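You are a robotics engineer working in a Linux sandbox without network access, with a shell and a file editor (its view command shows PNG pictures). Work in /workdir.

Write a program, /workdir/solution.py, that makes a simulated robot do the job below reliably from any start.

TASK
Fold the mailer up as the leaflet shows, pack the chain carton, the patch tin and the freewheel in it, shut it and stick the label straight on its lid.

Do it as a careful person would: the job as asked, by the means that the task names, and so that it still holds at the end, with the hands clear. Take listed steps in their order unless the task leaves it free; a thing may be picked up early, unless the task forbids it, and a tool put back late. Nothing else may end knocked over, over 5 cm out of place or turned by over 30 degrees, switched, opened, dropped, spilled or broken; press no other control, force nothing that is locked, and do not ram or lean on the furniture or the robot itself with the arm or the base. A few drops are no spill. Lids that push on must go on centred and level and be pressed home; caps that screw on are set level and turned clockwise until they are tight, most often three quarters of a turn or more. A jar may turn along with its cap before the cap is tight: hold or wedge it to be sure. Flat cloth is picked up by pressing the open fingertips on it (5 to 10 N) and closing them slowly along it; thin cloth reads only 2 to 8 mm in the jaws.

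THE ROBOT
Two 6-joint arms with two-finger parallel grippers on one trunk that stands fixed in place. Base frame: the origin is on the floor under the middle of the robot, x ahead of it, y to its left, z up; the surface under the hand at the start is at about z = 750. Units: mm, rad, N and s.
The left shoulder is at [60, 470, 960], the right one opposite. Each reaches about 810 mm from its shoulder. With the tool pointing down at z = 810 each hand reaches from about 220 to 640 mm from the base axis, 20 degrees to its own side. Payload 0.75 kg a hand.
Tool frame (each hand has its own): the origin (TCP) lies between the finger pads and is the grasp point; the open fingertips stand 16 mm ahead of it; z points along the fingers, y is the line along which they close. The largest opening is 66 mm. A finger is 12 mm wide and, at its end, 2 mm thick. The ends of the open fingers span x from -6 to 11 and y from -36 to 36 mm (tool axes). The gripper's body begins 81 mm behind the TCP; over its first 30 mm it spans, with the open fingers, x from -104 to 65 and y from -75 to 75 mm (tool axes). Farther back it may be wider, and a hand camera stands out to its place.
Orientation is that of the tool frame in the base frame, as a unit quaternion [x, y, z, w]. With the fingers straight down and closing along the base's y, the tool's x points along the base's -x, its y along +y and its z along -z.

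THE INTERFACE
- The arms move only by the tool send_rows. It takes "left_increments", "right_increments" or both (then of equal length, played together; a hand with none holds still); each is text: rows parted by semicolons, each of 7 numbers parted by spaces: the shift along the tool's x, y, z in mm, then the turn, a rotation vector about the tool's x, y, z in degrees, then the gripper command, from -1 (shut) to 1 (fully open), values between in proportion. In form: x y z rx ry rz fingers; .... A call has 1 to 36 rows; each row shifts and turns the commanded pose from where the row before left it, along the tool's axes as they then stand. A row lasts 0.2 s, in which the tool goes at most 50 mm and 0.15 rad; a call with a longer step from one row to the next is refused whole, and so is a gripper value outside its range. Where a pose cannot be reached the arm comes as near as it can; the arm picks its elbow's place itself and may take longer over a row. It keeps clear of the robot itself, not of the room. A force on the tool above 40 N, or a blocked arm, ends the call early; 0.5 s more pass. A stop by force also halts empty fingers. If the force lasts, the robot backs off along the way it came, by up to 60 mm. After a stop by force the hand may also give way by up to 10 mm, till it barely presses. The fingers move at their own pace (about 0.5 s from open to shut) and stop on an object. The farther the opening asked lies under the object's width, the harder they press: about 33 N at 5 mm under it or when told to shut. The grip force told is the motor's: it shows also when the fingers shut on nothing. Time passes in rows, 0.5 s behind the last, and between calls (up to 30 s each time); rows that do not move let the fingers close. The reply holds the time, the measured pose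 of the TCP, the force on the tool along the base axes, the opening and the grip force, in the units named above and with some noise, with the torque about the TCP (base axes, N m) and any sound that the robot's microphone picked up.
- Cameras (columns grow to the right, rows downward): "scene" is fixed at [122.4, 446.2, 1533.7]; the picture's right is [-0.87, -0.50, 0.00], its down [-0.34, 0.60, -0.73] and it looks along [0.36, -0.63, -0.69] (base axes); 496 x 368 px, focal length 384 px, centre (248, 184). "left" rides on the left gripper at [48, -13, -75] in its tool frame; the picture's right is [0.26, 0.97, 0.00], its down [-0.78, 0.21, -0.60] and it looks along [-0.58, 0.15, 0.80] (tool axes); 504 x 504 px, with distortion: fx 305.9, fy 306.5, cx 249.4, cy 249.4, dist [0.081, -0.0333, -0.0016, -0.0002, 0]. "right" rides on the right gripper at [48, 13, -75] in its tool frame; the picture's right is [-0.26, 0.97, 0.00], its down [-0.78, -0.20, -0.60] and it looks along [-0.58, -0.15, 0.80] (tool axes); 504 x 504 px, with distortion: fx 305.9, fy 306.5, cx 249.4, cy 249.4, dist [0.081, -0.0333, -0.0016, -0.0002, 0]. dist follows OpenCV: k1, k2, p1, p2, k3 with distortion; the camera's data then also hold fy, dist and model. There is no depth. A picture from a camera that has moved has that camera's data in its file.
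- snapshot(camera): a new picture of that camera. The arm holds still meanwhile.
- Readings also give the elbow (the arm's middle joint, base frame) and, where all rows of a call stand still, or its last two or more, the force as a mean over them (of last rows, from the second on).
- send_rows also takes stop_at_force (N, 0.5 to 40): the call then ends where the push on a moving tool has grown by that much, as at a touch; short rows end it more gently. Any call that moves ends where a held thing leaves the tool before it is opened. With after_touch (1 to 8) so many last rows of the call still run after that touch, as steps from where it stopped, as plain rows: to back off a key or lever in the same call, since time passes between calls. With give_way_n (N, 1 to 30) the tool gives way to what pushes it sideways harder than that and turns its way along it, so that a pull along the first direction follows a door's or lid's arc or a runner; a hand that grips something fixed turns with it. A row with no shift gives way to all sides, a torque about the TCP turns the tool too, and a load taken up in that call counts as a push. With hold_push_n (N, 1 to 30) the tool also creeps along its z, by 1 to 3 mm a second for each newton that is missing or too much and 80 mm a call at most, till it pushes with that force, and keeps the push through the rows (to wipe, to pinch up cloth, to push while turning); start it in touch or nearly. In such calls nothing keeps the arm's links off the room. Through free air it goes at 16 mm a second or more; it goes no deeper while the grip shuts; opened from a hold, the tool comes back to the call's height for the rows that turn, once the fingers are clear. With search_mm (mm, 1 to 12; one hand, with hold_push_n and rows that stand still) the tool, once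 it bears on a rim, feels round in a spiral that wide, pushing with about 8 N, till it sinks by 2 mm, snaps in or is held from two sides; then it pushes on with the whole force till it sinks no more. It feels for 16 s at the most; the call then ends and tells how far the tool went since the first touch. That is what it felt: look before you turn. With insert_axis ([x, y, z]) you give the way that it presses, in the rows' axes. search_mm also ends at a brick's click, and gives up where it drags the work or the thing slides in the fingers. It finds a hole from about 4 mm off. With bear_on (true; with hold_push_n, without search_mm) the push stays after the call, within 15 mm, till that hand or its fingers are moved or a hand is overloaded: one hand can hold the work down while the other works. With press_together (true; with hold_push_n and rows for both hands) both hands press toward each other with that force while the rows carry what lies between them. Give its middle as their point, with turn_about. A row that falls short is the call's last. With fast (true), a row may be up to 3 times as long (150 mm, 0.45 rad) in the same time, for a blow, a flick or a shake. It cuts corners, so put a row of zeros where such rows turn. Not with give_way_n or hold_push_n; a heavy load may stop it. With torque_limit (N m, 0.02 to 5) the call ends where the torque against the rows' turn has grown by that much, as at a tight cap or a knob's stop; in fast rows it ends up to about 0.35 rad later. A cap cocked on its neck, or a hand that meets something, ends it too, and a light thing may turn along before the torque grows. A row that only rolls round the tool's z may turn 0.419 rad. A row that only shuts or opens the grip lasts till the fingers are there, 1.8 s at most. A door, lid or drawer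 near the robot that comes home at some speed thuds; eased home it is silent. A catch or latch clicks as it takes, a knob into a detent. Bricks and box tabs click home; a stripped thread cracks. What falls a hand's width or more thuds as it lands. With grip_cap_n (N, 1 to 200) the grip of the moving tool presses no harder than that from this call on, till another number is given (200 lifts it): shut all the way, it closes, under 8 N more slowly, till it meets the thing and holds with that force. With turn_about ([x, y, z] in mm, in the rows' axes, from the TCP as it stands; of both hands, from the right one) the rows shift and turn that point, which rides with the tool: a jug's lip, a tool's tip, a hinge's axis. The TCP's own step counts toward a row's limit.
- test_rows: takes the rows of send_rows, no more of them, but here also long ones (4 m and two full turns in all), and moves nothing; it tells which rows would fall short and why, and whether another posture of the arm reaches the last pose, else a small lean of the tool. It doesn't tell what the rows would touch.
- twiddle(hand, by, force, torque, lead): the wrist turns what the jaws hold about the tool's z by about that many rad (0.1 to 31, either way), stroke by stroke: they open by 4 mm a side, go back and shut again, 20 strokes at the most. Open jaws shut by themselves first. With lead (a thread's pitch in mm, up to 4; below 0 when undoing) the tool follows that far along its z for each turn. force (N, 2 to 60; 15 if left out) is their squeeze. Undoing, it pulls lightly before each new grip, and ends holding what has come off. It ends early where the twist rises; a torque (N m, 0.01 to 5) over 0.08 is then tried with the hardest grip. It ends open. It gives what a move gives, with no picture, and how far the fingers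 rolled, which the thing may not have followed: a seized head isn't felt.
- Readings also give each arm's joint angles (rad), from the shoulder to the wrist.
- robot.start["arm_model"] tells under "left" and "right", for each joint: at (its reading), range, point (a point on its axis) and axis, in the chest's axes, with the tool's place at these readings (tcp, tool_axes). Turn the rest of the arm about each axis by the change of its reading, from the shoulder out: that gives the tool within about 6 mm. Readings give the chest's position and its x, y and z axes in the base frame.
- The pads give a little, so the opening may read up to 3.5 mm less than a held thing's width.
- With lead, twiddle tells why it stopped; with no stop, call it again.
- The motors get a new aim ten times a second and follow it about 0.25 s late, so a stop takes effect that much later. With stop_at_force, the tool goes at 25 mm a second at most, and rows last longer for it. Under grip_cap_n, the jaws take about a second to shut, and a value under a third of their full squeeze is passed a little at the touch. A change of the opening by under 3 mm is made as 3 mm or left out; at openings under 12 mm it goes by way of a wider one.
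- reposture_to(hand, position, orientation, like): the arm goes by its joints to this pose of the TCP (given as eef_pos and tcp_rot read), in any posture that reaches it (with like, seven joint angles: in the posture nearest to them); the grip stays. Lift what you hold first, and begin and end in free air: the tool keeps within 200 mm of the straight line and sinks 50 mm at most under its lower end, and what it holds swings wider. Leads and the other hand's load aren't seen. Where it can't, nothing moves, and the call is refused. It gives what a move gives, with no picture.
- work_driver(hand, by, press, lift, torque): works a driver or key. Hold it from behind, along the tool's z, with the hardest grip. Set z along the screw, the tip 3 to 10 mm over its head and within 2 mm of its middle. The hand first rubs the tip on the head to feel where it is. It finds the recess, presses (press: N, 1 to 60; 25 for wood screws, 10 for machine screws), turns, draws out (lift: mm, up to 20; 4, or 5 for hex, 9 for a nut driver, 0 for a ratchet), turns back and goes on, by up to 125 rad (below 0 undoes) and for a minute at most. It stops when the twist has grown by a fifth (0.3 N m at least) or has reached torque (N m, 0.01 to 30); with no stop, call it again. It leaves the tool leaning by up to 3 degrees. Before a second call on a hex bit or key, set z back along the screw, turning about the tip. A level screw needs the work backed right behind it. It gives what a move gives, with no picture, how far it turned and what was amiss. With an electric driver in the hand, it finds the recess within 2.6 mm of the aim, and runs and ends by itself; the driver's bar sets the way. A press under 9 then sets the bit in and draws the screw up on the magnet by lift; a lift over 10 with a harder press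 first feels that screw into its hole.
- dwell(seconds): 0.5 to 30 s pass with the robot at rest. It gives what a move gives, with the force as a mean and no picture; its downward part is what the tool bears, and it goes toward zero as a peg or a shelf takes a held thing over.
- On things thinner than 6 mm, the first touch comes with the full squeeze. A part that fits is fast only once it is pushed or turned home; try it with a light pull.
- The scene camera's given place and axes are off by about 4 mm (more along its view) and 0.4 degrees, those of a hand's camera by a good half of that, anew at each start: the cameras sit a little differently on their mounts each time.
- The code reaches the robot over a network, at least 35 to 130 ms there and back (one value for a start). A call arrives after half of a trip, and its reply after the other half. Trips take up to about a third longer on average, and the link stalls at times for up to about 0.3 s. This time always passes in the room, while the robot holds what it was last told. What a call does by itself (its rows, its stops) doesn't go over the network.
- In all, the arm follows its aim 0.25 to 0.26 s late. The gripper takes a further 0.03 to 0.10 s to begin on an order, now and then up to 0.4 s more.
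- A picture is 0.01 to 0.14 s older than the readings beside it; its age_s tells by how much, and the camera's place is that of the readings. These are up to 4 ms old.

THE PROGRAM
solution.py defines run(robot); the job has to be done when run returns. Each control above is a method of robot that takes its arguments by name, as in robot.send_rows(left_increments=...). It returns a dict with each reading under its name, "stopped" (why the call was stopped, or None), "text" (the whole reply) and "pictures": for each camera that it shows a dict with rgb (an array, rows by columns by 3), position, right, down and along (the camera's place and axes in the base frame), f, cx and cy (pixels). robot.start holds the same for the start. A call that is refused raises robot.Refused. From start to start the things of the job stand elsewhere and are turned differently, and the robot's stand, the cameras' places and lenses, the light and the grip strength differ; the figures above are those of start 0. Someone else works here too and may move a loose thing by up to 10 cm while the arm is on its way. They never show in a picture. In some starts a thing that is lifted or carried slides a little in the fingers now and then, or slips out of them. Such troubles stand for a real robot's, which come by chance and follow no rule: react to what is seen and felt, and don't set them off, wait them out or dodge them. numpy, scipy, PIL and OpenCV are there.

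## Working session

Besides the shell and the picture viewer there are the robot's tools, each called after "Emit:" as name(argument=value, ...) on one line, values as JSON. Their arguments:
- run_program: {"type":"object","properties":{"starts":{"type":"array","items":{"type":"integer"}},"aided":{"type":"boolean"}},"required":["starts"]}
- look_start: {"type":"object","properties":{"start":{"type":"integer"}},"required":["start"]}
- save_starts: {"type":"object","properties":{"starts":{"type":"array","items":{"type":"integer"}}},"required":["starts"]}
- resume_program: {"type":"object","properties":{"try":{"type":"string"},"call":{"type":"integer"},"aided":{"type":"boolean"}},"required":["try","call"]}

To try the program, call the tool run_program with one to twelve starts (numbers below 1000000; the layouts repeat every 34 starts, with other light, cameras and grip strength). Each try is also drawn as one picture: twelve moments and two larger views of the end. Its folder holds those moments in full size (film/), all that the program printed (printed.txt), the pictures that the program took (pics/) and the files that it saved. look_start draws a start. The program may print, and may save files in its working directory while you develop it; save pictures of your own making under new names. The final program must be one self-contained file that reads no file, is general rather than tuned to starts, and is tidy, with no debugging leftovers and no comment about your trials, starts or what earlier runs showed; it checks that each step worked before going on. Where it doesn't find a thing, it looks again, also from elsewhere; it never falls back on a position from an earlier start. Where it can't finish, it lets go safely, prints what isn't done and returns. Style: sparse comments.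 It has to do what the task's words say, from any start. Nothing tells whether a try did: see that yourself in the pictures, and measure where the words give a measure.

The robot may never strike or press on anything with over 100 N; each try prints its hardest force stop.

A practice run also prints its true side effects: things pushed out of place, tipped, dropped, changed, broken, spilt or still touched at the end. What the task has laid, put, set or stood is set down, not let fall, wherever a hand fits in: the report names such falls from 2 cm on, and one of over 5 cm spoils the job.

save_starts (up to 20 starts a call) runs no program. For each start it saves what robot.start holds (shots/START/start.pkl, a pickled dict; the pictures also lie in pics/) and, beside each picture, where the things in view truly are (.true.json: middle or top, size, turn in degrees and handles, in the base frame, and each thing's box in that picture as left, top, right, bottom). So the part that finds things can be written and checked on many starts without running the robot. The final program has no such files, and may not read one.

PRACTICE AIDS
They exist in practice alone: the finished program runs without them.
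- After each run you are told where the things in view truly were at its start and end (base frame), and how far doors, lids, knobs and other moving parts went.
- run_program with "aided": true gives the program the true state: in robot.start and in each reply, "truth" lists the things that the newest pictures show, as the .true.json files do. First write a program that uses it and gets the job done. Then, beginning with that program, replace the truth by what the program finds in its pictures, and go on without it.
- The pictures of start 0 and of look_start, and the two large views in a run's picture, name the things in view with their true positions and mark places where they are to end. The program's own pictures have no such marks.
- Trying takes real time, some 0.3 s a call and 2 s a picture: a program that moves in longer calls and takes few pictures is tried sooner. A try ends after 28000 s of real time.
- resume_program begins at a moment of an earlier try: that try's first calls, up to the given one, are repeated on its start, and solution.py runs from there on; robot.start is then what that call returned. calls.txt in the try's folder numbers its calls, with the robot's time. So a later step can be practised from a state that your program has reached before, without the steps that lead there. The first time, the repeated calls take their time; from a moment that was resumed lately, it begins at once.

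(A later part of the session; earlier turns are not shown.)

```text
truly, parts that move: mailer right back ear turns from 90 (shut) to 0 (open) degrees: 0 at the start, -0.1 to 172 on the way, 89.5 at the end; mailer right lid wing turns from 90 (shut) to 0 (open) degrees: 0 at the start, -5.6 to 102.6 on the way, 89 at the end; mailer right outer wall turns from 90 (shut) to 0 (open) degrees: -0 at the start, -0 to 91 on the way, 89.6 at the end; mailer right wall top turns from 90 (shut) to 0 (open) degrees: 0 at the start, -0.7 to 98 on the way, 84.2 at the end; mailer back wall turns from 90 (shut) to 0 (open) degrees: -0 at the start, -0.2 to 91.9 on the way, 90.9 at the end; mailer right inner wall turns from 90 (shut) to 0 (open) degrees: 0 at the start, -0.1 to 109.7 on the way, 95.1 at the end; mailer lid turns from 90 (shut) to 0 (open) degrees: -0 at the start, -31.9 to 91.5 on the way, 91.5 at the end; mailer left front ear turns from 90 (shut) to 0 (open) degrees: -0 at the start, -50.3 to 152.5 on the way, 89.5 at the end
!! 374 pack ('chain carton',): the chain carton is no longer where it was
END 517 1357.0 [379 -41 751 y-89 t0] BW91 FW89 LIW86 LLW97 LOW90 LWT94 L92 RIW95 RLW89 ROW90 RWT84 TF88

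start 113: the program ran to its end; ended at 1304 s after 491 calls; force stops 0; side effects: none; picture: runs/107_start113/film.png
truly, at the start (base frame, mm): mailer middle [331.0, -121.0, 751.0], turned -123.0 degrees; chain carton middle [504.0, 131.0, 759.0], turned 36.0 degrees; mailer inside top [334.0, -123.0, 753.0], turned -123.0 degrees; patch tin middle [378.0, 319.0, 758.0], turned -6.0 degrees; freewheel middle [378.0, 174.0, 758.0], turned -16.0 degrees; label middle [430.0, -452.0, 825.0], turned -61.0 degrees; mailer back wall middle [405.0, -169.0, 751.0], turned to -0.0 degrees (shut 90.0, open 0.0); mailer left front ear middle [321.0, 22.0, 751.0], turned to -0.0 degrees (shut 90.0, open 0.0); mailer right back ear middle [341.0, -265.0, 751.0], turned to 0.0 degrees (shut 90.0, open 0.0); mailer lid middle [477.0, -216.0, 751.0], turned to -0.0 degrees (shut 90.0, open 0.0); mailer left inner wall middle [436.0, 42.0, 751.0], turned to 0.0 degrees (shut 90.0, open 0.0); mailer right outer wall middle [263.0, -226.0, 751.0], turned to -0.0 degrees (shut 90.0, open 0.0); mailer left wall top middle [418.0, 13.0, 751.0], turned to 0.0 degrees (shut 90.0, open 0.0); mailer left back ear middle [466.0, -72.0, 751.0], turned to 0.0 degrees (shut 90.0, open 0.0); mailer right lid wing middle [420.0, -305.0, 751.0], turned to 0.0 degrees (shut 90.0, open 0.0); mailer left outer wall middle [399.0, -16.0, 751.0], turned to -0.0 degrees (shut 90.0, open 0.0)
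truly, at the end (base frame, mm): label middle [381.0, -65.0, 814.0], turned -89.0 degrees; mailer right wall top middle [379.0, -136.0, 815.0], turned to 90.4 degrees (shut 90.0, open 0.0); mailer right outer wall middle [379.0, -139.0, 783.0], turned to 89.6 degrees (shut 90.0, open 0.0); mailer right lid wing middle [380.0, -128.0, 789.0], turned to 89.0 degrees (shut 90.0, open 0.0); mailer right inner wall middle [379.0, -132.0, 783.0], turned to 89.0 degrees (shut 90.0, open 0.0); mailer lid middle [379.0, -46.0, 812.0], turned to 91.5 degrees (shut 90.0, open 0.0); mailer left wall top middle [377.0, 44.0, 815.0], turned to 80.8 degrees (shut 90.0, open 0.0); label feeder middle [466.0, -432.0, 787.0], turned -61.0 degrees; mailer front wall middle [321.0, -46.0, 783.0], turned to 89.4 degrees (shut 90.0, open 0.0); mailer tuck flap middle [324.0, -46.0, 782.0], turned to 88.1 degrees (shut 90.0, open 0.0); mailer left outer wall middle [377.0, 48.0, 783.0], turned to 89.6 degrees (shut 90.0, open 0.0); mailer left inner wall middle [377.0, 41.0, 785.0], turned to 98.4 degrees (shut 90.0, open 0.0); mailer back wall middle [434.0, -45.0, 783.0], turned to 90.9 degrees (shut 90.0, open 0.0); mailer leaflet middle [775.0, -126.0, 883.0], turned -89.0 degrees
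truly, parts that move: mailer back wall turns from 90 (shut) to 0 (open) degrees: -0 at the start, -0.1 to 91.2 on the way, 90.9 at the end; mailer left front ear turns from 90 (shut) to 0 (open) degrees: -0 at the start, -57.5 to 153.9 on the way, 89.5 at the end; mailer right back ear turns from 90 (shut) to 0 (open) degrees: 0 at the start, -0.1 to 172 on the way, 89.5 at the end; mailer lid turns from 90 (shut) to 0 (open) degrees: -0 at the start, -31.1 to 91.5 on the way, 91.5 at the end; mailer left inner wall turns from 90 (shut) to 0 (open) degrees: 0 at the start, 0 to 110 on the way, 98.4 at the end; mailer right outer wall turns from 90 (shut) to 0 (open) degrees: -0 at the start, -0.1 to 91 on the way, 89.6 at the end; mailer left wall top turns from 90 (shut) to 0 (open) degrees: 0 at the start, -0.1 to 98.3 on the way, 80.8 at the end; mailer left back ear turns from 90 (shut) to 0 (open) degrees: 0 at the start, 0 to 172 on the way, 89.5 at the end
END 491 1304.3 [378 -44 751 y-90 t0] BW91 FW89 LIW98 LOW90 LWT81 L92 RIW89 RLW89 ROW90 RWT90 TF88

start 114: the program ran to its end; ended at 1332 s after 499 calls; force stops 0; side effects: none; picture: runs/107_start114/film.png
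truly, at the start (base frame, mm): mailer middle [306.0, -210.0, 751.0], turned -58.0 degrees; chain carton middle [537.0, 195.0, 759.0], turned -149.0 degrees; mailer inside top [310.0, -207.0, 753.0], turned -58.0 degrees; patch tin middle [308.0, 220.0, 758.0], turned -173.0 degrees; freewheel middle [250.0, 81.0, 758.0], turned -179.0 degrees; label middle [311.0, -612.0, 825.0], turned -70.0 degrees; mailer left lid wing middle [399.0, -28.0, 751.0], turned to 0.0 degrees (shut 90.0, open 0.0); mailer left back ear middle [319.0, -66.0, 751.0], turned to 0.0 degrees (shut 90.0, open 0.0); mailer left inner wall middle [204.0, -45.0, 751.0], turned to 0.0 degrees (shut 90.0, open 0.0); mailer left wall top middle [222.0, -74.0, 751.0], turned to 0.0 degrees (shut 90.0, open 0.0); mailer right outer wall middle [372.0, -316.0, 751.0], turned to -0.0 degrees (shut 90.0, open 0.0); mailer right wall top middle [390.0, -345.0, 751.0], turned to 0.0 degrees (shut 90.0, open 0.0); mailer right front ear middle [293.0, -353.0, 751.0], turned to -0.0 degrees (shut 90.0, open 0.0); mailer right inner wall middle [408.0, -375.0, 751.0], turned to 0.0 degrees (shut 90.0, open 0.0); mailer left outer wall middle [240.0, -103.0, 751.0], turned to -0.0 degrees (shut 90.0, open 0.0); mailer lid middle [455.0, -118.0, 751.0], turned to -0.0 degrees (shut 90.0, open 0.0)
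truly, at the end (base frame, mm): label middle [380.0, -65.0, 814.0], turned -84.0 degrees; mailer right wall top middle [380.0, -134.0, 815.0], turned to 89.9 degrees (shut 90.0, open 0.0); mailer right outer wall middle [381.0, -137.0, 783.0], turned to 89.6 degrees (shut 90.0, open 0.0); mailer right lid wing middle [381.0, -126.0, 789.0], turned to 89.0 degrees (shut 90.0, open 0.0); mailer right inner wall middle [380.0, -130.0, 784.0], turned to 89.5 degrees (shut 90.0, open 0.0); mailer left wall top middle [373.0, 46.0, 815.0], turned to 81.8 degrees (shut 90.0, open 0.0); mailer lid middle [377.0, -44.0, 812.0], turned to 91.5 degrees (shut 90.0, open 0.0); mailer left outer wall middle [373.0, 50.0, 783.0], turned to 89.6 degrees (shut 90.0, open 0.0); mailer front wall middle [320.0, -46.0, 783.0], turned to 89.4 degrees (shut 90.0, open 0.0); mailer tuck flap middle [323.0, -46.0, 782.0], turned to 88.1 degrees (shut 90.0, open 0.0); mailer left inner wall middle [373.0, 43.0, 784.0], turned to 97.5 degrees (shut 90.0, open 0.0); mailer back wall middle [432.0, -41.0, 783.0], turned to 90.9 degrees (shut 90.0, open 0.0); label feeder middle [349.0, -599.0, 787.0], turned -70.0 degrees; mailer leaflet middle [716.0, -212.0, 883.0], turned -91.0 degrees
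truly, parts that move: mailer left lid wing turns from 90 (shut) to 0 (open) degrees: 0 at the start, 0 to 163.2 on the way, 97.5 at the end; mailer left back ear turns from 90 (shut) to 0 (open) degrees: 0 at the start, -0.1 to 172 on the way, 89.5 at the end; mailer left inner wall turns from 90 (shut) to 0 (open) degrees: 0 at the start, 0 to 109.2 on the way, 97.5 at the end; mailer left wall top turns from 90 (shut) to 0 (open) degrees: 0 at the start, -0.1 to 99 on the way, 81.8 at the end; mailer right outer wall turns from 90 (shut) to 0 (open) degrees: -0 at the start, -0.1 to 91 on the way, 89.6 at the end; mailer right wall top turns from 90 (shut) to 0 (open) degrees: 0 at the start, -0.8 to 98 on the way, 89.9 at the end; mailer right front ear turns from 90 (shut) to 0 (open) degrees: -0 at the start, -52.6 to 151.9 on the way, 89.5 at the end; mailer right inner wall turns from 90 (shut) to 0 (open) degrees: 0 at the start, 0 to 109.9 on the way, 89.5 at the end
END 499 1331.6 [344 -24 751 y-86 t0] BW91 FW89 LIW98 LOW90 LWT82 L92 RIW90 RLW89 ROW90 RWT90 TF88

start 115: the program ran to its end; ended at 1453 s after 488 calls; force stops 1, the hardest at 40 N; side effects: spares box left back ear is still touched; spares box right roll is still touched; spares box right inner is still touched; picture: runs/107_start115/film.png
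truly, at the start (base frame, mm): mailer middle [328.0, -123.0, 751.0], turned -129.0 degrees; chain carton middle [601.0, 176.0, 759.0], turned 9.0 degrees; mailer inside top [331.0, -125.0, 753.0], turned -129.0 degrees; patch tin middle [479.0, 222.0, 758.0], turned -48.0 degrees; freewheel middle [565.0, 57.0, 758.0], turned 53.0 degrees; label middle [590.0, -471.0, 825.0], turned -57.0 degrees; mailer right lid wing middle [397.0, -315.0, 751.0], turned to 0.0 degrees (shut 90.0, open 0.0); mailer lid middle [463.0, -233.0, 751.0], turned to -0.0 degrees (shut 90.0, open 0.0); mailer right back ear middle [323.0, -266.0, 751.0], turned to 0.0 degrees (shut 90.0, open 0.0); mailer left front ear middle [333.0, 21.0, 751.0], turned to -0.0 degrees (shut 90.0, open 0.0); mailer tuck flap middle [528.0, -285.0, 751.0], turned to -0.0 degrees (shut 90.0, open 0.0); mailer back wall middle [396.0, -178.0, 751.0], turned to -0.0 degrees (shut 90.0, open 0.0); mailer left wall top middle [429.0, 1.0, 751.0], turned to 0.0 degrees (shut 90.0, open 0.0); mailer left inner wall middle [451.0, 28.0, 751.0], turned to 0.0 degrees (shut 90.0, open 0.0); mailer left outer wall middle [407.0, -26.0, 751.0], turned to -0.0 degrees (shut 90.0, open 0.0); mailer left lid wing middle [530.0, -151.0, 751.0], turned to 0.0 degrees (shut 90.0, open 0.0)
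truly, at the end (base frame, mm): mailer middle [346.0, -52.0, 751.0], turned -85.0 degrees; chain carton middle [601.0, 176.0, 759.0], turned 9.0 degrees; mailer inside top [350.0, -52.0, 753.0], turned -85.0 degrees; patch tin middle [479.0, 222.0, 758.0], turned -48.0 degrees; freewheel middle [602.0, 282.0, 758.0], turned 60.0 degrees; label middle [590.0, -471.0, 825.0], turned -57.0 degrees; mailer left back ear middle [369.0, 40.0, 781.0], turned to 89.2 degrees (shut 90.0, open 0.0); mailer right inner wall middle [353.0, -134.0, 815.0], turned to 24.0 degrees (shut 90.0, open 0.0); mailer right wall top middle [356.0, -167.0, 811.0], turned to 85.7 degrees (shut 90.0, open 0.0); mailer left front ear middle [304.0, 39.0, 784.0], turned to 79.8 degrees (shut 90.0, open 0.0); mailer right outer wall middle [355.0, -158.0, 781.0], turned to 66.2 degrees (shut 90.0, open 0.0); mailer left outer wall middle [336.0, 72.0, 752.0], turned to 0.1 degrees (shut 90.0, open 0.0); mailer right front ear middle [319.0, -142.0, 784.0], turned to 96.3 degrees (shut 90.0, open 0.0); mailer right back ear middle [384.0, -135.0, 781.0], turned to 101.2 degrees (shut 90.0, open 0.0); mailer right lid wing middle [413.0, -152.0, 870.0], turned to 4.5 degrees (shut 90.0, open 0.0); mailer left wall top middle [333.0, 107.0, 752.0], turned to 0.2 degrees (shut 90.0, open 0.0)
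truly, parts that move: mailer right lid wing turns from 90 (shut) to 0 (open) degrees: 0 at the start, -6.2 to 4.5 on the way, 4.5 at the end; mailer lid turns from 90 (shut) to 0 (open) degrees: -0 at the start, -8.9 to 0.2 on the way, -8.9 at the end; mailer right back ear turns from 90 (shut) to 0 (open) degrees: 0 at the start, -0.1 to 172 on the way, 101.2 at the end; mailer left front ear turns from 90 (shut) to 0 (open) degrees: -0 at the start, -48.1 to 152 on the way, 79.8 at the end; mailer tuck flap turns from 90 (shut) to 0 (open) degrees: -0 at the start, -0 to -0 on the way, -0 at the end; mailer back wall turns from 90 (shut) to 0 (open) degrees: -0 at the start, -0.1 to 92.5 on the way, 92.3 at the end; mailer left wall top turns from 90 (shut) to 0 (open) degrees: 0 at the start, -0.1 to 0.8 on the way, 0.2 at the end; mailer left inner wall turns from 90 (shut) to 0 (open) degrees: 0 at the start, 0 to 0.3 on the way, -0 at the end
!! 257 roll_right_side (): the tabs do not click
!! 311 roll_right_side (): the tabs do not click
!! 400 roll_right_side (): the back has sprung back
!! 488 roll_right_side (): stopped in row 3 (right hand): the force on the tool passed its limit at 40 N (the readings are from after the stop); the commanded pose is now the measured one
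FAILED 488 stopped in row 3 (right hand): the force on the tool passed its limit at 40 N (the readings are from after the stop); the commanded pose is now the measured one ['fold', 'work', 'roll_right_side']
END 488 1453.3 [346 -52 751 y-85 t0] LBE89 LFE80 RBE101 RFE96 RIW23 RLW4 ROW66 RWT87

start 116: the program ran to its end; ended at 931 s after 324 calls; force stops 1, the hardest at 58 N; side effects: none; picture: runs/107_start116/film.png
truly, at the start (base frame, mm): mailer middle [365.0, -140.0, 751.0], turned -114.0 degrees; chain carton middle [435.0, 270.0, 759.0], turned 95.0 degrees; mailer inside top [369.0, -142.0, 753.0], turned -114.0 degrees; patch tin middle [612.0, 241.0, 758.0], turned -144.0 degrees; freewheel middle [547.0, 115.0, 758.0], turned -117.0 degrees; label middle [473.0, -450.0, 825.0], turned -87.0 degrees; mailer right lid wing middle [483.0, -307.0, 751.0], turned to 0.0 degrees (shut 90.0, open 0.0); mailer right back ear middle [398.0, -280.0, 751.0], turned to 0.0 degrees (shut 90.0, open 0.0); mailer left front ear middle [332.0, 0.0, 751.0], turned to -0.0 degrees (shut 90.0, open 0.0); mailer left inner wall middle [443.0, 38.0, 751.0], turned to 0.0 degrees (shut 90.0, open 0.0); mailer left wall top middle [429.0, 6.0, 751.0], turned to 0.0 degrees (shut 90.0, open 0.0); mailer lid middle [525.0, -210.0, 751.0], turned to -0.0 degrees (shut 90.0, open 0.0); mailer back wall middle [446.0, -176.0, 751.0], turned to -0.0 degrees (shut 90.0, open 0.0); label feeder middle [514.0, -447.0, 787.0], turned -87.0 degrees; mailer left outer wall middle [415.0, -26.0, 751.0], turned to -0.0 degrees (shut 90.0, open 0.0); mailer right outer wall middle [315.0, -255.0, 751.0], turned to -0.0 degrees (shut 90.0, open 0.0)
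truly, at the end (base frame, mm): mailer middle [306.0, -31.0, 784.0], turned -85.0 degrees; chain carton middle [435.0, 270.0, 759.0], turned 95.0 degrees; mailer inside top [310.0, -31.0, 783.0], turned -85.0 degrees; patch tin middle [612.0, 241.0, 758.0], turned -144.0 degrees; freewheel middle [535.0, 288.0, 758.0], turned -111.0 degrees; label middle [473.0, -450.0, 825.0], turned -87.0 degrees; mailer right wall top middle [349.0, -162.0, 827.0], turned to 10.7 degrees (shut 90.0, open 0.0); mailer right inner wall middle [357.0, -136.0, 842.0], turned to 86.2 degrees (shut 90.0, open 0.0); mailer right outer wall middle [331.0, -142.0, 804.0], turned to 51.7 degrees (shut 90.0, open 0.0); mailer right front ear middle [304.0, -122.0, 832.0], turned to 89.2 degrees (shut 90.0, open 0.0); mailer left inner wall middle [289.0, 162.0, 786.0], turned to 0.9 degrees (shut 90.0, open 0.0); mailer left wall top middle [292.0, 128.0, 785.0], turned to 0.8 degrees (shut 90.0, open 0.0); mailer right back ear middle [388.0, -115.0, 780.0], turned to 87.0 degrees (shut 90.0, open 0.0); mailer left outer wall middle [295.0, 93.0, 784.0], turned to 0.5 degrees (shut 90.0, open 0.0); mailer left front ear middle [286.0, 63.0, 833.0], turned to 76.4 degrees (shut 90.0, open 0.0); mailer left back ear middle [371.0, 69.0, 780.0], turned to 82.3 degrees (shut 90.0, open 0.0)
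truly, parts that move: mailer right lid wing turns from 90 (shut) to 0 (open) degrees: 0 at the start, -6 to 3.3 on the way, 3.3 at the end; mailer right back ear turns from 90 (shut) to 0 (open) degrees: 0 at the start, -0.1 to 172 on the way, 87 at the end; mailer left front ear turns from 90 (shut) to 0 (open) degrees: -0 at the start, -45.8 to 151.1 on the way, 76.4 at the end; mailer left inner wall turns from 90 (shut) to 0 (open) degrees: 0 at the start, 0 to 0.9 on the way, 0.9 at the end; mailer left wall top turns from 90 (shut) to 0 (open) degrees: 0 at the start, -0.1 to 3.5 on the way, 0.8 at the end; mailer lid turns from 90 (shut) to 0 (open) degrees: -0 at the start, -0.3 to 0.1 on the way, 0.1 at the end; mailer back wall turns from 90 (shut) to 0 (open) degrees: -0 at the start, -0.1 to 92.5 on the way, 92.5 at the end; mailer left outer wall turns from 90 (shut) to 0 (open) degrees: -0 at the start, -0 to 11.3 on the way, 0.5 at the end
!! 269 roll_right_side (): the tabs do not click
!! 301 roll_right_side (): the card is not between the fingers
!! 313 roll_right_side (): the mailer is not to be seen
!! 324 roll_right_side (): the mailer is not to be seen
FAILED 324 the mailer is not to be seen ['fold', 'work', 'look_again']
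END 324 915.3 [306 -31 784 y-85 t35] LBE82 LFE76 RBE87 RFE89 RIW86 ROW52 RWT11

start 117: the program ran to its end; ended at 1260 s after 473 calls; force stops 0; side effects: none; picture: runs/107_start117/film.png
truly, at the start (base frame, mm): mailer middle [304.0, -133.0, 751.0], turned -104.0 degrees; chain carton middle [595.0, 63.0, 759.0], turned 169.0 degrees; mailer inside top [307.0, -134.0, 753.0], turned -104.0 degrees; patch tin middle [485.0, 295.0, 758.0], turned -116.0 degrees; freewheel middle [313.0, 210.0, 758.0], turned 98.0 degrees; label middle [529.0, -491.0, 825.0], turned -122.0 degrees; mailer back wall middle [389.0, -154.0, 751.0], turned to -0.0 degrees (shut 90.0, open 0.0); mailer right back ear middle [359.0, -265.0, 751.0], turned to 0.0 degrees (shut 90.0, open 0.0); mailer lid middle [473.0, -176.0, 751.0], turned to -0.0 degrees (shut 90.0, open 0.0); mailer right lid wing middle [447.0, -278.0, 751.0], turned to 0.0 degrees (shut 90.0, open 0.0); mailer right outer wall middle [273.0, -254.0, 751.0], turned to -0.0 degrees (shut 90.0, open 0.0); mailer left back ear middle [416.0, -43.0, 751.0], turned to 0.0 degrees (shut 90.0, open 0.0); mailer right wall top middle [264.0, -288.0, 751.0], turned to 0.0 degrees (shut 90.0, open 0.0); mailer left lid wing middle [499.0, -74.0, 751.0], turned to 0.0 degrees (shut 90.0, open 0.0); mailer tuck flap middle [553.0, -196.0, 751.0], turned to -0.0 degrees (shut 90.0, open 0.0); mailer left outer wall middle [334.0, -11.0, 751.0], turned to -0.0 degrees (shut 90.0, open 0.0)
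truly, at the end (base frame, mm): mailer middle [381.0, -5.0, 751.0], turned -91.0 degrees; label middle [386.0, -24.0, 814.0], turned -92.0 degrees; mailer right wall top middle [379.0, -95.0, 815.0], turned to 88.8 degrees (shut 90.0, open 0.0); mailer left wall top middle [383.0, 85.0, 814.0], turned to 90.5 degrees (shut 90.0, open 0.0); mailer left outer wall middle [383.0, 89.0, 783.0], turned to 89.6 degrees (shut 90.0, open 0.0); mailer right outer wall middle [378.0, -98.0, 783.0], turned to 89.6 degrees (shut 90.0, open 0.0); mailer left inner wall middle [383.0, 81.0, 783.0], turned to 88.9 degrees (shut 90.0, open 0.0); mailer right lid wing middle [380.0, -87.0, 789.0], turned to 89.0 degrees (shut 90.0, open 0.0); mailer right inner wall middle [379.0, -91.0, 784.0], turned to 90.6 degrees (shut 90.0, open 0.0); mailer left lid wing middle [384.0, 74.0, 789.0], turned to 97.6 degrees (shut 90.0, open 0.0); mailer lid middle [381.0, -5.0, 812.0], turned to 91.5 degrees (shut 90.0, open 0.0); mailer front wall middle [324.0, -3.0, 783.0], turned to 89.4 degrees (shut 90.0, open 0.0); mailer tuck flap middle [327.0, -4.0, 782.0], turned to 88.1 degrees (shut 90.0, open 0.0); mailer back wall middle [437.0, -6.0, 783.0], turned to 90.9 degrees (shut 90.0, open 0.0); label feeder middle [564.0, -513.0, 787.0], turned -122.0 degrees
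truly, parts that move: mailer back wall turns from 90 (shut) to 0 (open) degrees: -0 at the start, -0 to 91.9 on the way, 90.9 at the end; mailer right back ear turns from 90 (shut) to 0 (open) degrees: 0 at the start, -0.1 to 172 on the way, 89.5 at the end; mailer lid turns from 90 (shut) to 0 (open) degrees: -0 at the start, -31.3 to 91.5 on the way, 91.5 at the end; mailer right lid wing turns from 90 (shut) to 0 (open) degrees: 0 at the start, -5.6 to 100.1 on the way, 89 at the end; mailer right outer wall turns from 90 (shut) to 0 (open) degrees: -0 at the start, -0 to 91 on the way, 89.6 at the end; mailer left back ear turns from 90 (shut) to 0 (open) degrees: 0 at the start, 0 to 172 on the way, 89.5 at the end; mailer right wall top turns from 90 (shut) to 0 (open) degrees: 0 at the start, -0.1 to 98.3 on the way, 88.8 at the end; mailer left lid wing turns from 90 (shut) to 0 (open) degrees: 0 at the start, 0 to 163.6 on the way, 97.6 at the end
!! 454 stick_label (): a hand is stopped short of its aim
END 473 1259.7 [381 -5 751 y-91 t0] BW91 FW89 LIW89 LLW98 LOW90 LWT90 L92 RIW91 RLW89 ROW90 RWT89 TF88

start 118: the program ran to its end; ended at 1261 s after 476 calls; force stops 0; side effects: none; picture: runs/107_start118/film.png
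truly, at the start (base frame, mm): mailer middle [342.0, -100.0, 751.0], turned -97.0 degrees; chain carton middle [569.0, 207.0, 759.0], turned 75.0 degrees; mailer inside top [345.0, -101.0, 753.0], turned -97.0 degrees; patch tin middle [524.0, 92.0, 758.0], turned -10.0 degrees; freewheel middle [446.0, 192.0, 758.0], turned -119.0 degrees; label middle [512.0, -478.0, 825.0], turned -55.0 degrees; mailer left inner wall middle [366.0, 92.0, 751.0], turned to 0.0 degrees (shut 90.0, open 0.0); mailer right back ear middle [413.0, -226.0, 751.0], turned to 0.0 degrees (shut 90.0, open 0.0); mailer right lid wing middle [501.0, -227.0, 751.0], turned to 0.0 degrees (shut 90.0, open 0.0); mailer left wall top middle [362.0, 58.0, 751.0], turned to 0.0 degrees (shut 90.0, open 0.0); mailer right wall top middle [321.0, -259.0, 751.0], turned to 0.0 degrees (shut 90.0, open 0.0); mailer left outer wall middle [358.0, 24.0, 751.0], turned to -0.0 degrees (shut 90.0, open 0.0); mailer right outer wall middle [326.0, -224.0, 751.0], turned to -0.0 degrees (shut 90.0, open 0.0); mailer right inner wall middle [317.0, -293.0, 751.0], turned to 0.0 degrees (shut 90.0, open 0.0); mailer back wall middle [429.0, -112.0, 751.0], turned to -0.0 degrees (shut 90.0, open 0.0); mailer lid middle [515.0, -123.0, 751.0], turned to -0.0 degrees (shut 90.0, open 0.0)
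truly, at the end (base frame, mm): mailer middle [361.0, -26.0, 751.0], turned -91.0 degrees; label middle [365.0, -45.0, 814.0], turned -90.0 degrees; mailer right wall top middle [360.0, -116.0, 815.0], turned to 84.5 degrees (shut 90.0, open 0.0); mailer right outer wall middle [360.0, -120.0, 783.0], turned to 89.6 degrees (shut 90.0, open 0.0); mailer right lid wing middle [362.0, -109.0, 789.0], turned to 89.0 degrees (shut 90.0, open 0.0); mailer right inner wall middle [360.0, -113.0, 784.0], turned to 94.8 degrees (shut 90.0, open 0.0); mailer left wall top middle [362.0, 64.0, 815.0], turned to 85.8 degrees (shut 90.0, open 0.0); mailer left outer wall middle [362.0, 67.0, 783.0], turned to 89.6 degrees (shut 90.0, open 0.0); mailer left inner wall middle [362.0, 60.0, 784.0], turned to 93.6 degrees (shut 90.0, open 0.0); mailer left lid wing middle [363.0, 54.0, 789.0], turned to 94.9 degrees (shut 90.0, open 0.0); mailer lid middle [362.0, -26.0, 812.0], turned to 91.5 degrees (shut 90.0, open 0.0); mailer tuck flap middle [308.0, -26.0, 782.0], turned to 88.1 degrees (shut 90.0, open 0.0); mailer front wall middle [304.0, -26.0, 783.0], turned to 89.4 degrees (shut 90.0, open 0.0); mailer back wall middle [417.0, -27.0, 783.0], turned to 90.9 degrees (shut 90.0, open 0.0); label feeder middle [546.0, -455.0, 787.0], turned -55.0 degrees
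truly, parts that move: mailer left inner wall turns from 90 (shut) to 0 (open) degrees: 0 at the start, 0 to 110.1 on the way, 93.6 at the end; mailer right back ear turns from 90 (shut) to 0 (open) degrees: 0 at the start, -0.1 to 172 on the way, 89.6 at the end; mailer right lid wing turns from 90 (shut) to 0 (open) degrees: 0 at the start, -4.4 to 102.8 on the way, 89 at the end; mailer left wall top turns from 90 (shut) to 0 (open) degrees: 0 at the start, -0.1 to 98.5 on the way, 85.8 at the end; mailer right wall top turns from 90 (shut) to 0 (open) degrees: 0 at the start, -0.1 to 98.2 on the way, 84.5 at the end; mailer left outer wall turns from 90 (shut) to 0 (open) degrees: -0 at the start, -0 to 90.4 on the way, 89.6 at the end; mailer right outer wall turns from 90 (shut) to 0 (open) degrees: -0 at the start, -0.1 to 91 on the way, 89.6 at the end; mailer right inner wall turns from 90 (shut) to 0 (open) degrees: 0 at the start, 0 to 110.3 on the way, 94.8 at the end
END 476 1260.8 [361 -26 751 y-91 t0] BW91 FW89 LIW94 LLW95 LOW90 LWT86 L92 RIW95 RLW89 ROW90 RWT84 TF88

start 119: the program ran to its end; ended at 838 s after 284 calls; force stops 1, the hardest at 40 N; side effects: none; picture: runs/107_start119/film.png
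truly, at the start (base frame, mm): mailer middle [291.0, -48.0, 751.0], turned -115.0 degrees; chain carton middle [549.0, 97.0, 759.0], turned 9.0 degrees; mailer inside top [295.0, -49.0, 753.0], turned -115.0 degrees; patch tin middle [357.0, 296.0, 758.0], turned -8.0 degrees; freewheel middle [243.0, 158.0, 758.0], turned -178.0 degrees; label middle [442.0, -330.0, 825.0], turned -123.0 degrees; mailer left inner wall middle [373.0, 128.0, 751.0], turned to 0.0 degrees (shut 90.0, open 0.0); mailer right outer wall middle [239.0, -161.0, 751.0], turned to -0.0 degrees (shut 90.0, open 0.0); mailer back wall middle [371.0, -85.0, 751.0], turned to -0.0 degrees (shut 90.0, open 0.0); mailer front wall middle [212.0, -11.0, 751.0], turned to 0.0 degrees (shut 90.0, open 0.0); mailer left wall top middle [359.0, 97.0, 751.0], turned to 0.0 degrees (shut 90.0, open 0.0); mailer right back ear middle [321.0, -188.0, 751.0], turned to 0.0 degrees (shut 90.0, open 0.0); mailer right wall top middle [224.0, -193.0, 751.0], turned to 0.0 degrees (shut 90.0, open 0.0); mailer left outer wall middle [344.0, 66.0, 751.0], turned to -0.0 degrees (shut 90.0, open 0.0); mailer left front ear middle [261.0, 93.0, 751.0], turned to -0.0 degrees (shut 90.0, open 0.0); mailer right inner wall middle [209.0, -224.0, 751.0], turned to 0.0 degrees (shut 90.0, open 0.0)
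truly, at the end (base frame, mm): mailer middle [353.0, -27.0, 791.0], turned -91.0 degrees; chain carton middle [490.0, 296.0, 759.0], turned 0.0 degrees; patch tin middle [357.0, 296.0, 758.0], turned -8.0 degrees; freewheel middle [600.0, 292.0, 758.0], turned -55.0 degrees; label middle [442.0, -330.0, 825.0], turned -123.0 degrees; mailer right wall top middle [388.0, -160.0, 829.0], turned to 55.8 degrees (shut 90.0, open 0.0); mailer right inner wall middle [398.0, -130.0, 839.0], turned to 51.6 degrees (shut 90.0, open 0.0); mailer right outer wall middle [368.0, -141.0, 809.0], turned to 51.5 degrees (shut 90.0, open 0.0); mailer right front ear middle [350.0, -118.0, 836.0], turned to 88.7 degrees (shut 90.0, open 0.0); mailer left inner wall middle [358.0, 167.0, 792.0], turned to -0.0 degrees (shut 90.0, open 0.0); mailer left wall top middle [357.0, 133.0, 792.0], turned to -0.1 degrees (shut 90.0, open 0.0); label feeder middle [476.0, -352.0, 787.0], turned -123.0 degrees; mailer left outer wall middle [356.0, 98.0, 792.0], turned to 0.2 degrees (shut 90.0, open 0.0); mailer right back ear middle [422.0, -119.0, 777.0], turned to 90.0 degrees (shut 90.0, open 0.0); mailer left front ear middle [354.0, 63.0, 836.0], turned to 88.0 degrees (shut 90.0, open 0.0); mailer front wall middle [335.0, -27.0, 854.0], turned to 88.3 degrees (shut 90.0, open 0.0)
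truly, parts that move: mailer left inner wall turns from 90 (shut) to 0 (open) degrees: 0 at the start, 0 to 0.1 on the way, -0 at the end; mailer right outer wall turns from 90 (shut) to 0 (open) degrees: -0 at the start, -0 to 91 on the way, 51.5 at the end; mailer back wall turns from 90 (shut) to 0 (open) degrees: -0 at the start, -0 to 86.3 on the way, 82.3 at the end; mailer front wall turns from 90 (shut) to 0 (open) degrees: 0 at the start, 0 to 151.9 on the way, 88.3 at the end; mailer left wall top turns from 90 (shut) to 0 (open) degrees: 0 at the start, -0.1 to 0 on the way, -0.1 at the end; mailer right back ear turns from 90 (shut) to 0 (open) degrees: 0 at the start, -0.1 to 172 on the way, 90 at the end; mailer right wall top turns from 90 (shut) to 0 (open) degrees: 0 at the start, -0.1 to 98.1 on the way, 55.8 at the end; mailer left outer wall turns from 90 (shut) to 0 (open) degrees: -0 at the start, -0 to 0.4 on the way, 0.2 at the end
!! 251 roll_right_side (): the card is not between the fingers
!! 262 roll_right_side (): the mailer is not to be seen
!! 273 roll_right_side (): the mailer is not to be seen
!! 284 roll_right_side (): the mailer is not to be seen
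FAILED 284 the mailer is not to be seen ['fold', 'work', 'look_again']
END 284 821.7 [353 -27 791 y-91 t45] FW88 LFE88 RBE90 RFE89 RIW52 ROW52 RWT56

start 120: the program ran to its end; ended at 1383 s after 534 calls; force stops 0; side effects: none; picture: runs/107_start120/film.png
truly, at the start (base frame, mm): mailer middle [361.0, -159.0, 751.0], turned -96.0 degrees; chain carton middle [495.0, 85.0, 759.0], turned -65.0 degrees; mailer inside top [365.0, -160.0, 753.0], turned -96.0 degrees; patch tin middle [388.0, 229.0, 758.0], turned 87.0 degrees; freewheel middle [301.0, 275.0, 758.0], turned 52.0 degrees; label middle [474.0, -525.0, 825.0], turned -80.0 degrees; mailer left inner wall middle [382.0, 34.0, 751.0], turned to 0.0 degrees (shut 90.0, open 0.0); mailer left front ear middle [287.0, -35.0, 751.0], turned to -0.0 degrees (shut 90.0, open 0.0); mailer left wall top middle [378.0, 0.0, 751.0], turned to 0.0 degrees (shut 90.0, open 0.0); mailer left outer wall middle [375.0, -35.0, 751.0], turned to -0.0 degrees (shut 90.0, open 0.0); mailer front wall middle [274.0, -150.0, 751.0], turned to 0.0 degrees (shut 90.0, open 0.0); mailer right front ear middle [262.0, -264.0, 751.0], turned to -0.0 degrees (shut 90.0, open 0.0); mailer right outer wall middle [347.0, -284.0, 751.0], turned to -0.0 degrees (shut 90.0, open 0.0); mailer back wall middle [449.0, -169.0, 751.0], turned to -0.0 degrees (shut 90.0, open 0.0); mailer right wall top middle [343.0, -318.0, 751.0], turned to 0.0 degrees (shut 90.0, open 0.0); mailer right back ear middle [434.0, -283.0, 751.0], turned to 0.0 degrees (shut 90.0, open 0.0)
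truly, at the end (base frame, mm): label middle [474.0, -525.0, 825.0], turned -80.0 degrees; mailer left wall top middle [383.0, 57.0, 815.0], turned to 88.7 degrees (shut 90.0, open 0.0); mailer left outer wall middle [383.0, 60.0, 783.0], turned to 89.6 degrees (shut 90.0, open 0.0); mailer left lid wing middle [383.0, 46.0, 789.0], turned to 97.7 degrees (shut 90.0, open 0.0); mailer lid middle [377.0, -33.0, 812.0], turned to 91.2 degrees (shut 90.0, open 0.0); label feeder middle [514.0, -518.0, 787.0], turned -80.0 degrees; mailer front wall middle [320.0, -29.0, 783.0], turned to 89.2 degrees (shut 90.0, open 0.0); mailer tuck flap middle [323.0, -29.0, 782.0], turned to 88.4 degrees (shut 90.0, open 0.0); mailer back wall middle [432.0, -37.0, 783.0], turned to 91.2 degrees (shut 90.0, open 0.0); mailer right wall top middle [370.0, -123.0, 814.0], turned to 92.0 degrees (shut 90.0, open 0.0); mailer right inner wall middle [370.0, -119.0, 783.0], turned to 87.3 degrees (shut 90.0, open 0.0); mailer leaflet middle [751.0, -228.0, 883.0], turned -92.0 degrees
truly, parts that move: mailer left inner wall turns from 90 (shut) to 0 (open) degrees: 0 at the start, -0.1 to 110.9 on the way, 90.7 at the end; mailer left front ear turns from 90 (shut) to 0 (open) degrees: -0 at the start, -56.4 to 150.7 on the way, 89.5 at the end; mailer left wall top turns from 90 (shut) to 0 (open) degrees: 0 at the start, -0.1 to 89.6 on the way, 88.7 at the end; mailer left outer wall turns from 90 (shut) to 0 (open) degrees: -0 at the start, -0 to 90.4 on the way, 89.6 at the end; mailer front wall turns from 90 (shut) to 0 (open) degrees: 0 at the start, 0 to 154 on the way, 89.2 at the end; mailer right front ear turns from 90 (shut) to 0 (open) degrees: -0 at the start, -55.3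 to 150.5 on the way, 89.5 at the end; mailer right outer wall turns from 90 (shut) to 0 (open) degrees: -0 at the start, -0.1 to 91 on the way, 89.6 at the end; mailer back wall turns from 90 (shut) to 0 (open) degrees: -0 at the start, -0.1 to 92.4 on the way, 91.2 at the end
!! 221 lift_side (1,): the right outer has sprung back
!! 325 roll_left_side (): the card is not between the fingers
!! 504 stick_label (): the label is out of reach
!! 514 stick_label (): the label is out of reach
!! 524 stick_label (): the label is out of reach
!! 534 stick_label (): the label is out of reach
FAILED 534 the label is out of reach ['label', 'work', 'stick_label']
END 534 1382.9 [376 -33 751 y-94 t0] BW91 FW89 LLW98 LOW90 LWT89 L91 RIW87 RWT92 TF88

start 121: the program ran to its end; ended at 865 s after 298 calls; force stops 0; side effects: none; picture: runs/107_start121/film.png
truly, at the start (base frame, mm): mailer middle [372.0, -137.0, 751.0], turned -95.0 degrees; chain carton middle [560.0, 206.0, 759.0], turned 68.0 degrees; mailer inside top [376.0, -137.0, 753.0], turned -95.0 degrees; patch tin middle [429.0, 210.0, 758.0], turned 79.0 degrees; freewheel middle [348.0, 291.0, 758.0], turned 173.0 degrees; label middle [484.0, -493.0, 825.0], turned -111.0 degrees; mailer left inner wall middle [390.0, 56.0, 751.0], turned to 0.0 degrees (shut 90.0, open 0.0); mailer left wall top middle [387.0, 22.0, 751.0], turned to 0.0 degrees (shut 90.0, open 0.0); mailer left front ear middle [296.0, -14.0, 751.0], turned to -0.0 degrees (shut 90.0, open 0.0); mailer left outer wall middle [383.0, -13.0, 751.0], turned to -0.0 degrees (shut 90.0, open 0.0); mailer front wall middle [284.0, -129.0, 751.0], turned to 0.0 degrees (shut 90.0, open 0.0); mailer right front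 ear middle [275.0, -243.0, 751.0], turned to -0.0 degrees (shut 90.0, open 0.0); mailer left back ear middle [469.0, -31.0, 751.0], turned to 0.0 degrees (shut 90.0, open 0.0); mailer right outer wall middle [360.0, -261.0, 751.0], turned to -0.0 degrees (shut 90.0, open 0.0); mailer right wall top middle [357.0, -296.0, 751.0], turned to 0.0 degrees (shut 90.0, open 0.0); mailer back wall middle [460.0, -145.0, 751.0], turned to -0.0 degrees (shut 90.0, open 0.0)
truly, at the end (base frame, mm): mailer middle [341.0, -40.0, 789.0], turned -79.0 degrees; chain carton middle [560.0, 206.0, 759.0], turned 68.0 degrees; mailer inside top [345.0, -40.0, 788.0], turned -79.0 degrees; patch tin middle [496.0, 297.0, 758.0], turned 180.0 degrees; freewheel middle [348.0, 291.0, 758.0], turned 173.0 degrees; label middle [484.0, -493.0, 825.0], turned -111.0 degrees; mailer right wall top middle [400.0, -165.0, 828.0], turned to 33.0 degrees (shut 90.0, open 0.0); mailer right front ear middle [353.0, -129.0, 837.0], turned to 91.1 degrees (shut 90.0, open 0.0); mailer right inner wall middle [403.0, -134.0, 838.0], turned to 77.4 degrees (shut 90.0, open 0.0); mailer right outer wall middle [378.0, -148.0, 807.0], turned to 51.1 degrees (shut 90.0, open 0.0); mailer left inner wall middle [305.0, 150.0, 791.0], turned to 0.2 degrees (shut 90.0, open 0.0); mailer left wall top middle [311.0, 117.0, 790.0], turned to 0.4 degrees (shut 90.0, open 0.0); mailer right back ear middle [429.0, -114.0, 777.0], turned to 92.2 degrees (shut 90.0, open 0.0); mailer left outer wall middle [317.0, 82.0, 790.0], turned to 0.5 degrees (shut 90.0, open 0.0); mailer front wall middle [317.0, -45.0, 852.0], turned to 83.0 degrees (shut 90.0, open 0.0); mailer left front ear middle [319.0, 49.0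, 837.0], turned to 85.1 degrees (shut 90.0, open 0.0)
truly, parts that move: mailer left inner wall turns from 90 (shut) to 0 (open) degrees: 0 at the start, 0 to 0.2 on the way, 0.2 at the end; mailer left wall top turns from 90 (shut) to 0 (open) degrees: 0 at the start, -0.1 to 0.5 on the way, 0.4 at the end; mailer left front ear turns from 90 (shut) to 0 (open) degrees: -0 at the start, -46.8 to 152.5 on the way, 85.1 at the end; mailer left outer wall turns from 90 (shut) to 0 (open) degrees: -0 at the start, -0 to 4.6 on the way, 0.5 at the end; mailer front wall turns from 90 (shut) to 0 (open) degrees: 0 at the start, -0.1 to 151.2 on the way, 83 at the end; mailer right front ear turns from 90 (shut) to 0 (open) degrees: -0 at the start, -45.3 to 153.2 on the way, 91.1 at the end; mailer left back ear turns from 90 (shut) to 0 (open) degrees: 0 at the start, 0 to 172 on the way, 85 at the end; mailer right outer wall turns from 90 (shut) to 0 (open) degrees: -0 at the start, -0.1 to 91 on the way, 51.1 at the end
!! 265 roll_right_side (): the tabs do not click
!! 276 roll_right_side (): the mailer is not to be seen
!! 287 roll_right_side (): the mailer is not to be seen
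!! 298 roll_right_side (): the mailer is not to be seen
FAILED 298 the mailer is not to be seen ['fold', 'work', 'look_again']
END 298 848.7 [341 -40 789 y-79 t41] FW83 LFE85 RBE92 RFE91 RIW77 ROW51 RWT33
```

```bash
cd /workdir && cat > dev/ck.sh <<'EOF'
# ck.sh run [max]: the tab notes
for r in /workdir/runs/$1*; do echo ${r##*/}; grep -E "^[0-9]+ (squeezed|low|push)" $r/notes.txt | sed -E 's/  +/ /g; s/\[ /[/g; s/\. / /g; s/(FW|LBE|LFE|RBE|RFE|BW|RLW|LLW)-?[0-9]+ ?//g; s/\[[0-9]+ -?[0-9]+ (75[0-9]) y-?[0-9]+ (t[0-9]+)\]/\2/; s/stop.*//; s/ e\[[^]]*\]//; s/heard://' | awk '{ if ($3=="l") gsub(/R(IW|OW|WT)[0-9]+ ?/,""); else gsub(/L(IW|OW|WT)[0-9]+ ?/,""); print}' | head -${2:-9} | cut -c1-100; done
EOF
for s in 102 115 116 119 121; do sh dev/ck.sh 107_start$s 8; done; sh dev/ck.sh 107_start120 16
```

```text
107_start102
275 squeezed r [87.8 -2.2 20.5] F[2 -1 0] w14 t1 RIW123 ROW90 RWT50 
276 low r [89.3 -3.3 14.4] F[-2 1 6] w8 t1 RIW122 ROW90 RWT58 
277 low r [89.4 -3.9 9.2] F[-1 2 6] w8 t1 RIW121 ROW90 RWT58 
280 push r [88.3 -2.1 21.1] F[-5 4 19] w9 t0 RIW119 ROW90 RWT60 
281 low r [92.1 -7.4 8.3] F[1 -2 2] w8 t1 RIW121 ROW90 RWT58 
282 low r [91.8 -7.1 7.2] F[4 -4 3] w8 t1 RIW121 ROW90 RWT58 
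285 push r [92 -7.2 18.1] F[1 -1 25] w9 t0 RIW119 ROW90 RWT61 
286 low r [93.5 -7.9 8.5] F[2 -3 2] w9 t1 RIW121 ROW90 RWT58 
107_start115
233 squeezed r [87.3 -0.3 20.6] F[-1 1 0] w14 t0 RIW124 ROW90 RWT49 
234 low r [88.5 -4.4 14.2] F[4 -2 3] w8 t0 RIW122 ROW90 RWT58 
235 low r [88.1 -4.1 13 ] F[-1 0 10] w8 t0 RIW122 ROW90 RWT58 
238 push r [88.9 -5.8 22.5] F[2 -1 25] w8 t0 RIW119 ROW90 RWT60 
239 low r [90.6 -6.8 10.6] F[1 0 1] w8 t0 RIW122 ROW90 RWT58 
240 low r [89.1 -5.9 8.7] F[4 -2 4] w8 t0 RIW122 ROW90 RWT58 
243 push r [88.5 -5.5 24.7] F[3 -1 28] w8 t0 RIW119 ROW90 RWT60 
244 low r [91 -7.7 10.5] F[1 0 2] w8 t0 RIW122 ROW90 RWT58 
107_start116
245 squeezed r [87.1 0.1 21 ] F[-3 1 1] w14 t0 RIW124 ROW90 RWT49 
246 low r [88.2 -3.7 13.8] F[0 0 6] w8 t0 RIW122 ROW90 RWT58 
247 low r [88.1 -3.7 12.5] F[4 -3 9] w8 t0 RIW122 ROW90 RWT58 
250 push r [87.7 -5.5 24.6] F[3 -2 27] w8 t0 RIW119 ROW90 RWT60 
251 low r [91.1 -6.9 10.2] F[-1 1 1] w8 t0 RIW122 ROW90 RWT58 
252 low r [90.7 -7.2 8.3] F[5 -3 4] w8 t0 RIW122 ROW90 RWT58 
255 push r [88.3 -6.8 25.1] F[2 -4 33] w8 t0 RIW119 ROW90 RWT60 
256 low r [92.2 -8.6 9.3] F[2 -1 2] w8 t0 RIW121 ROW90 RWT58 
107_start119
249 squeezed r [86 -2.6 22.5] F[-8 3 -3] w18 t0 RIW87 ROW89 RWT81 
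250 low r [86.7 -2.3 22 ] F[3 -4 21] w17 t0 RIW94 ROW90 RWT75 
251 low r [86.2 -1.3 21.6] F[3 -6 22] w18 t0 RIW92 ROW90 RWT77 
107_start121
241 squeezed r [86.3 -2.3 20.6] F[-3 1 1] w16 t0 RIW126 ROW90 RWT44 
242 low r [89 -6.1 14.9] F[-1 1 4] w8 t0 RIW122 ROW90 RWT58 
243 low r [89.8 -6.1 11.7] F[6 -3 7] w8 t0 RIW121 ROW90 RWT58 
246 push r [90.2 -7.1 20.9] F[-1 0 22] w9 t0 RIW119 ROW90 RWT60 
247 low r [91.6 -7.8 9.9] F[3 -3 2] w8 t0 RIW121 ROW90 RWT58 
248 low r [91.2 -8 7.6] F[4 -2 5] w9 t0 RIW121 ROW90 RWT58 
251 push r [91.1 -7.7 17 ] F[-1 -1 25] w9 t0 RIW119 ROW90 RWT61 
252 low r [91.9 -6.5 9.6] F[2 -1 8] w9 t0 RIW121 ROW90 RWT58 
107_start120
284 squeezed r [87.5 -1.7 20.7] F[-6 6 -3] w17 t0 RIW94 ROW89 RWT76 
285 low r [89 1 18.3] F[3 -1 14] w8 t0 RIW110 ROW90 RWT70 
286 low r [89.7 -1.3 10.4] F[1 -2 10] w8 t0 RIW109 ROW90 RWT71 
289 push r [89.2 -0.1 19.6] F[0 1 19] w9 t0 RIW100 ROW90 RWT81  click, click
292 push r [88 -1.5 67.6] F[-4 4 29] w0 t0 RIW85 ROW90 RWT95 
323 squeezed l [-85.3 -1.4 21 ] F[10 5 -2] w21 t0 LIW80 LOW89 
324 low l [-86 -1.9 19.5] F[1 0 15] w19 t0 LIW90 LOW90 
325 low l [-86.8 -0.5 19.5] F[-2 -2 21] w15 t0 LIW101 LOW90 
343 squeezed l [-86.2 -5.4 11.4] F[14 7 -1] w15 t0 LIW104 LOW90 LWT71 
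344 low l [-88.5 -4.5 8.4] F[3 -1 12] w8 t0 LIW111 LOW90 LWT69 
345 low l [-88.4 -3.5 8.1] F[-3 -5 12] w8 t0 LIW111 LOW90 LWT69 
348 push l [-89.2 -3.5 14.8] F[5 3 22] w9 t0 LIW100 LOW90 LWT81  click, click
351 push l [-89.5 -2.4 66.5] F[3 3 35] w0 t0 LIW91 LOW90 LWT90 
```

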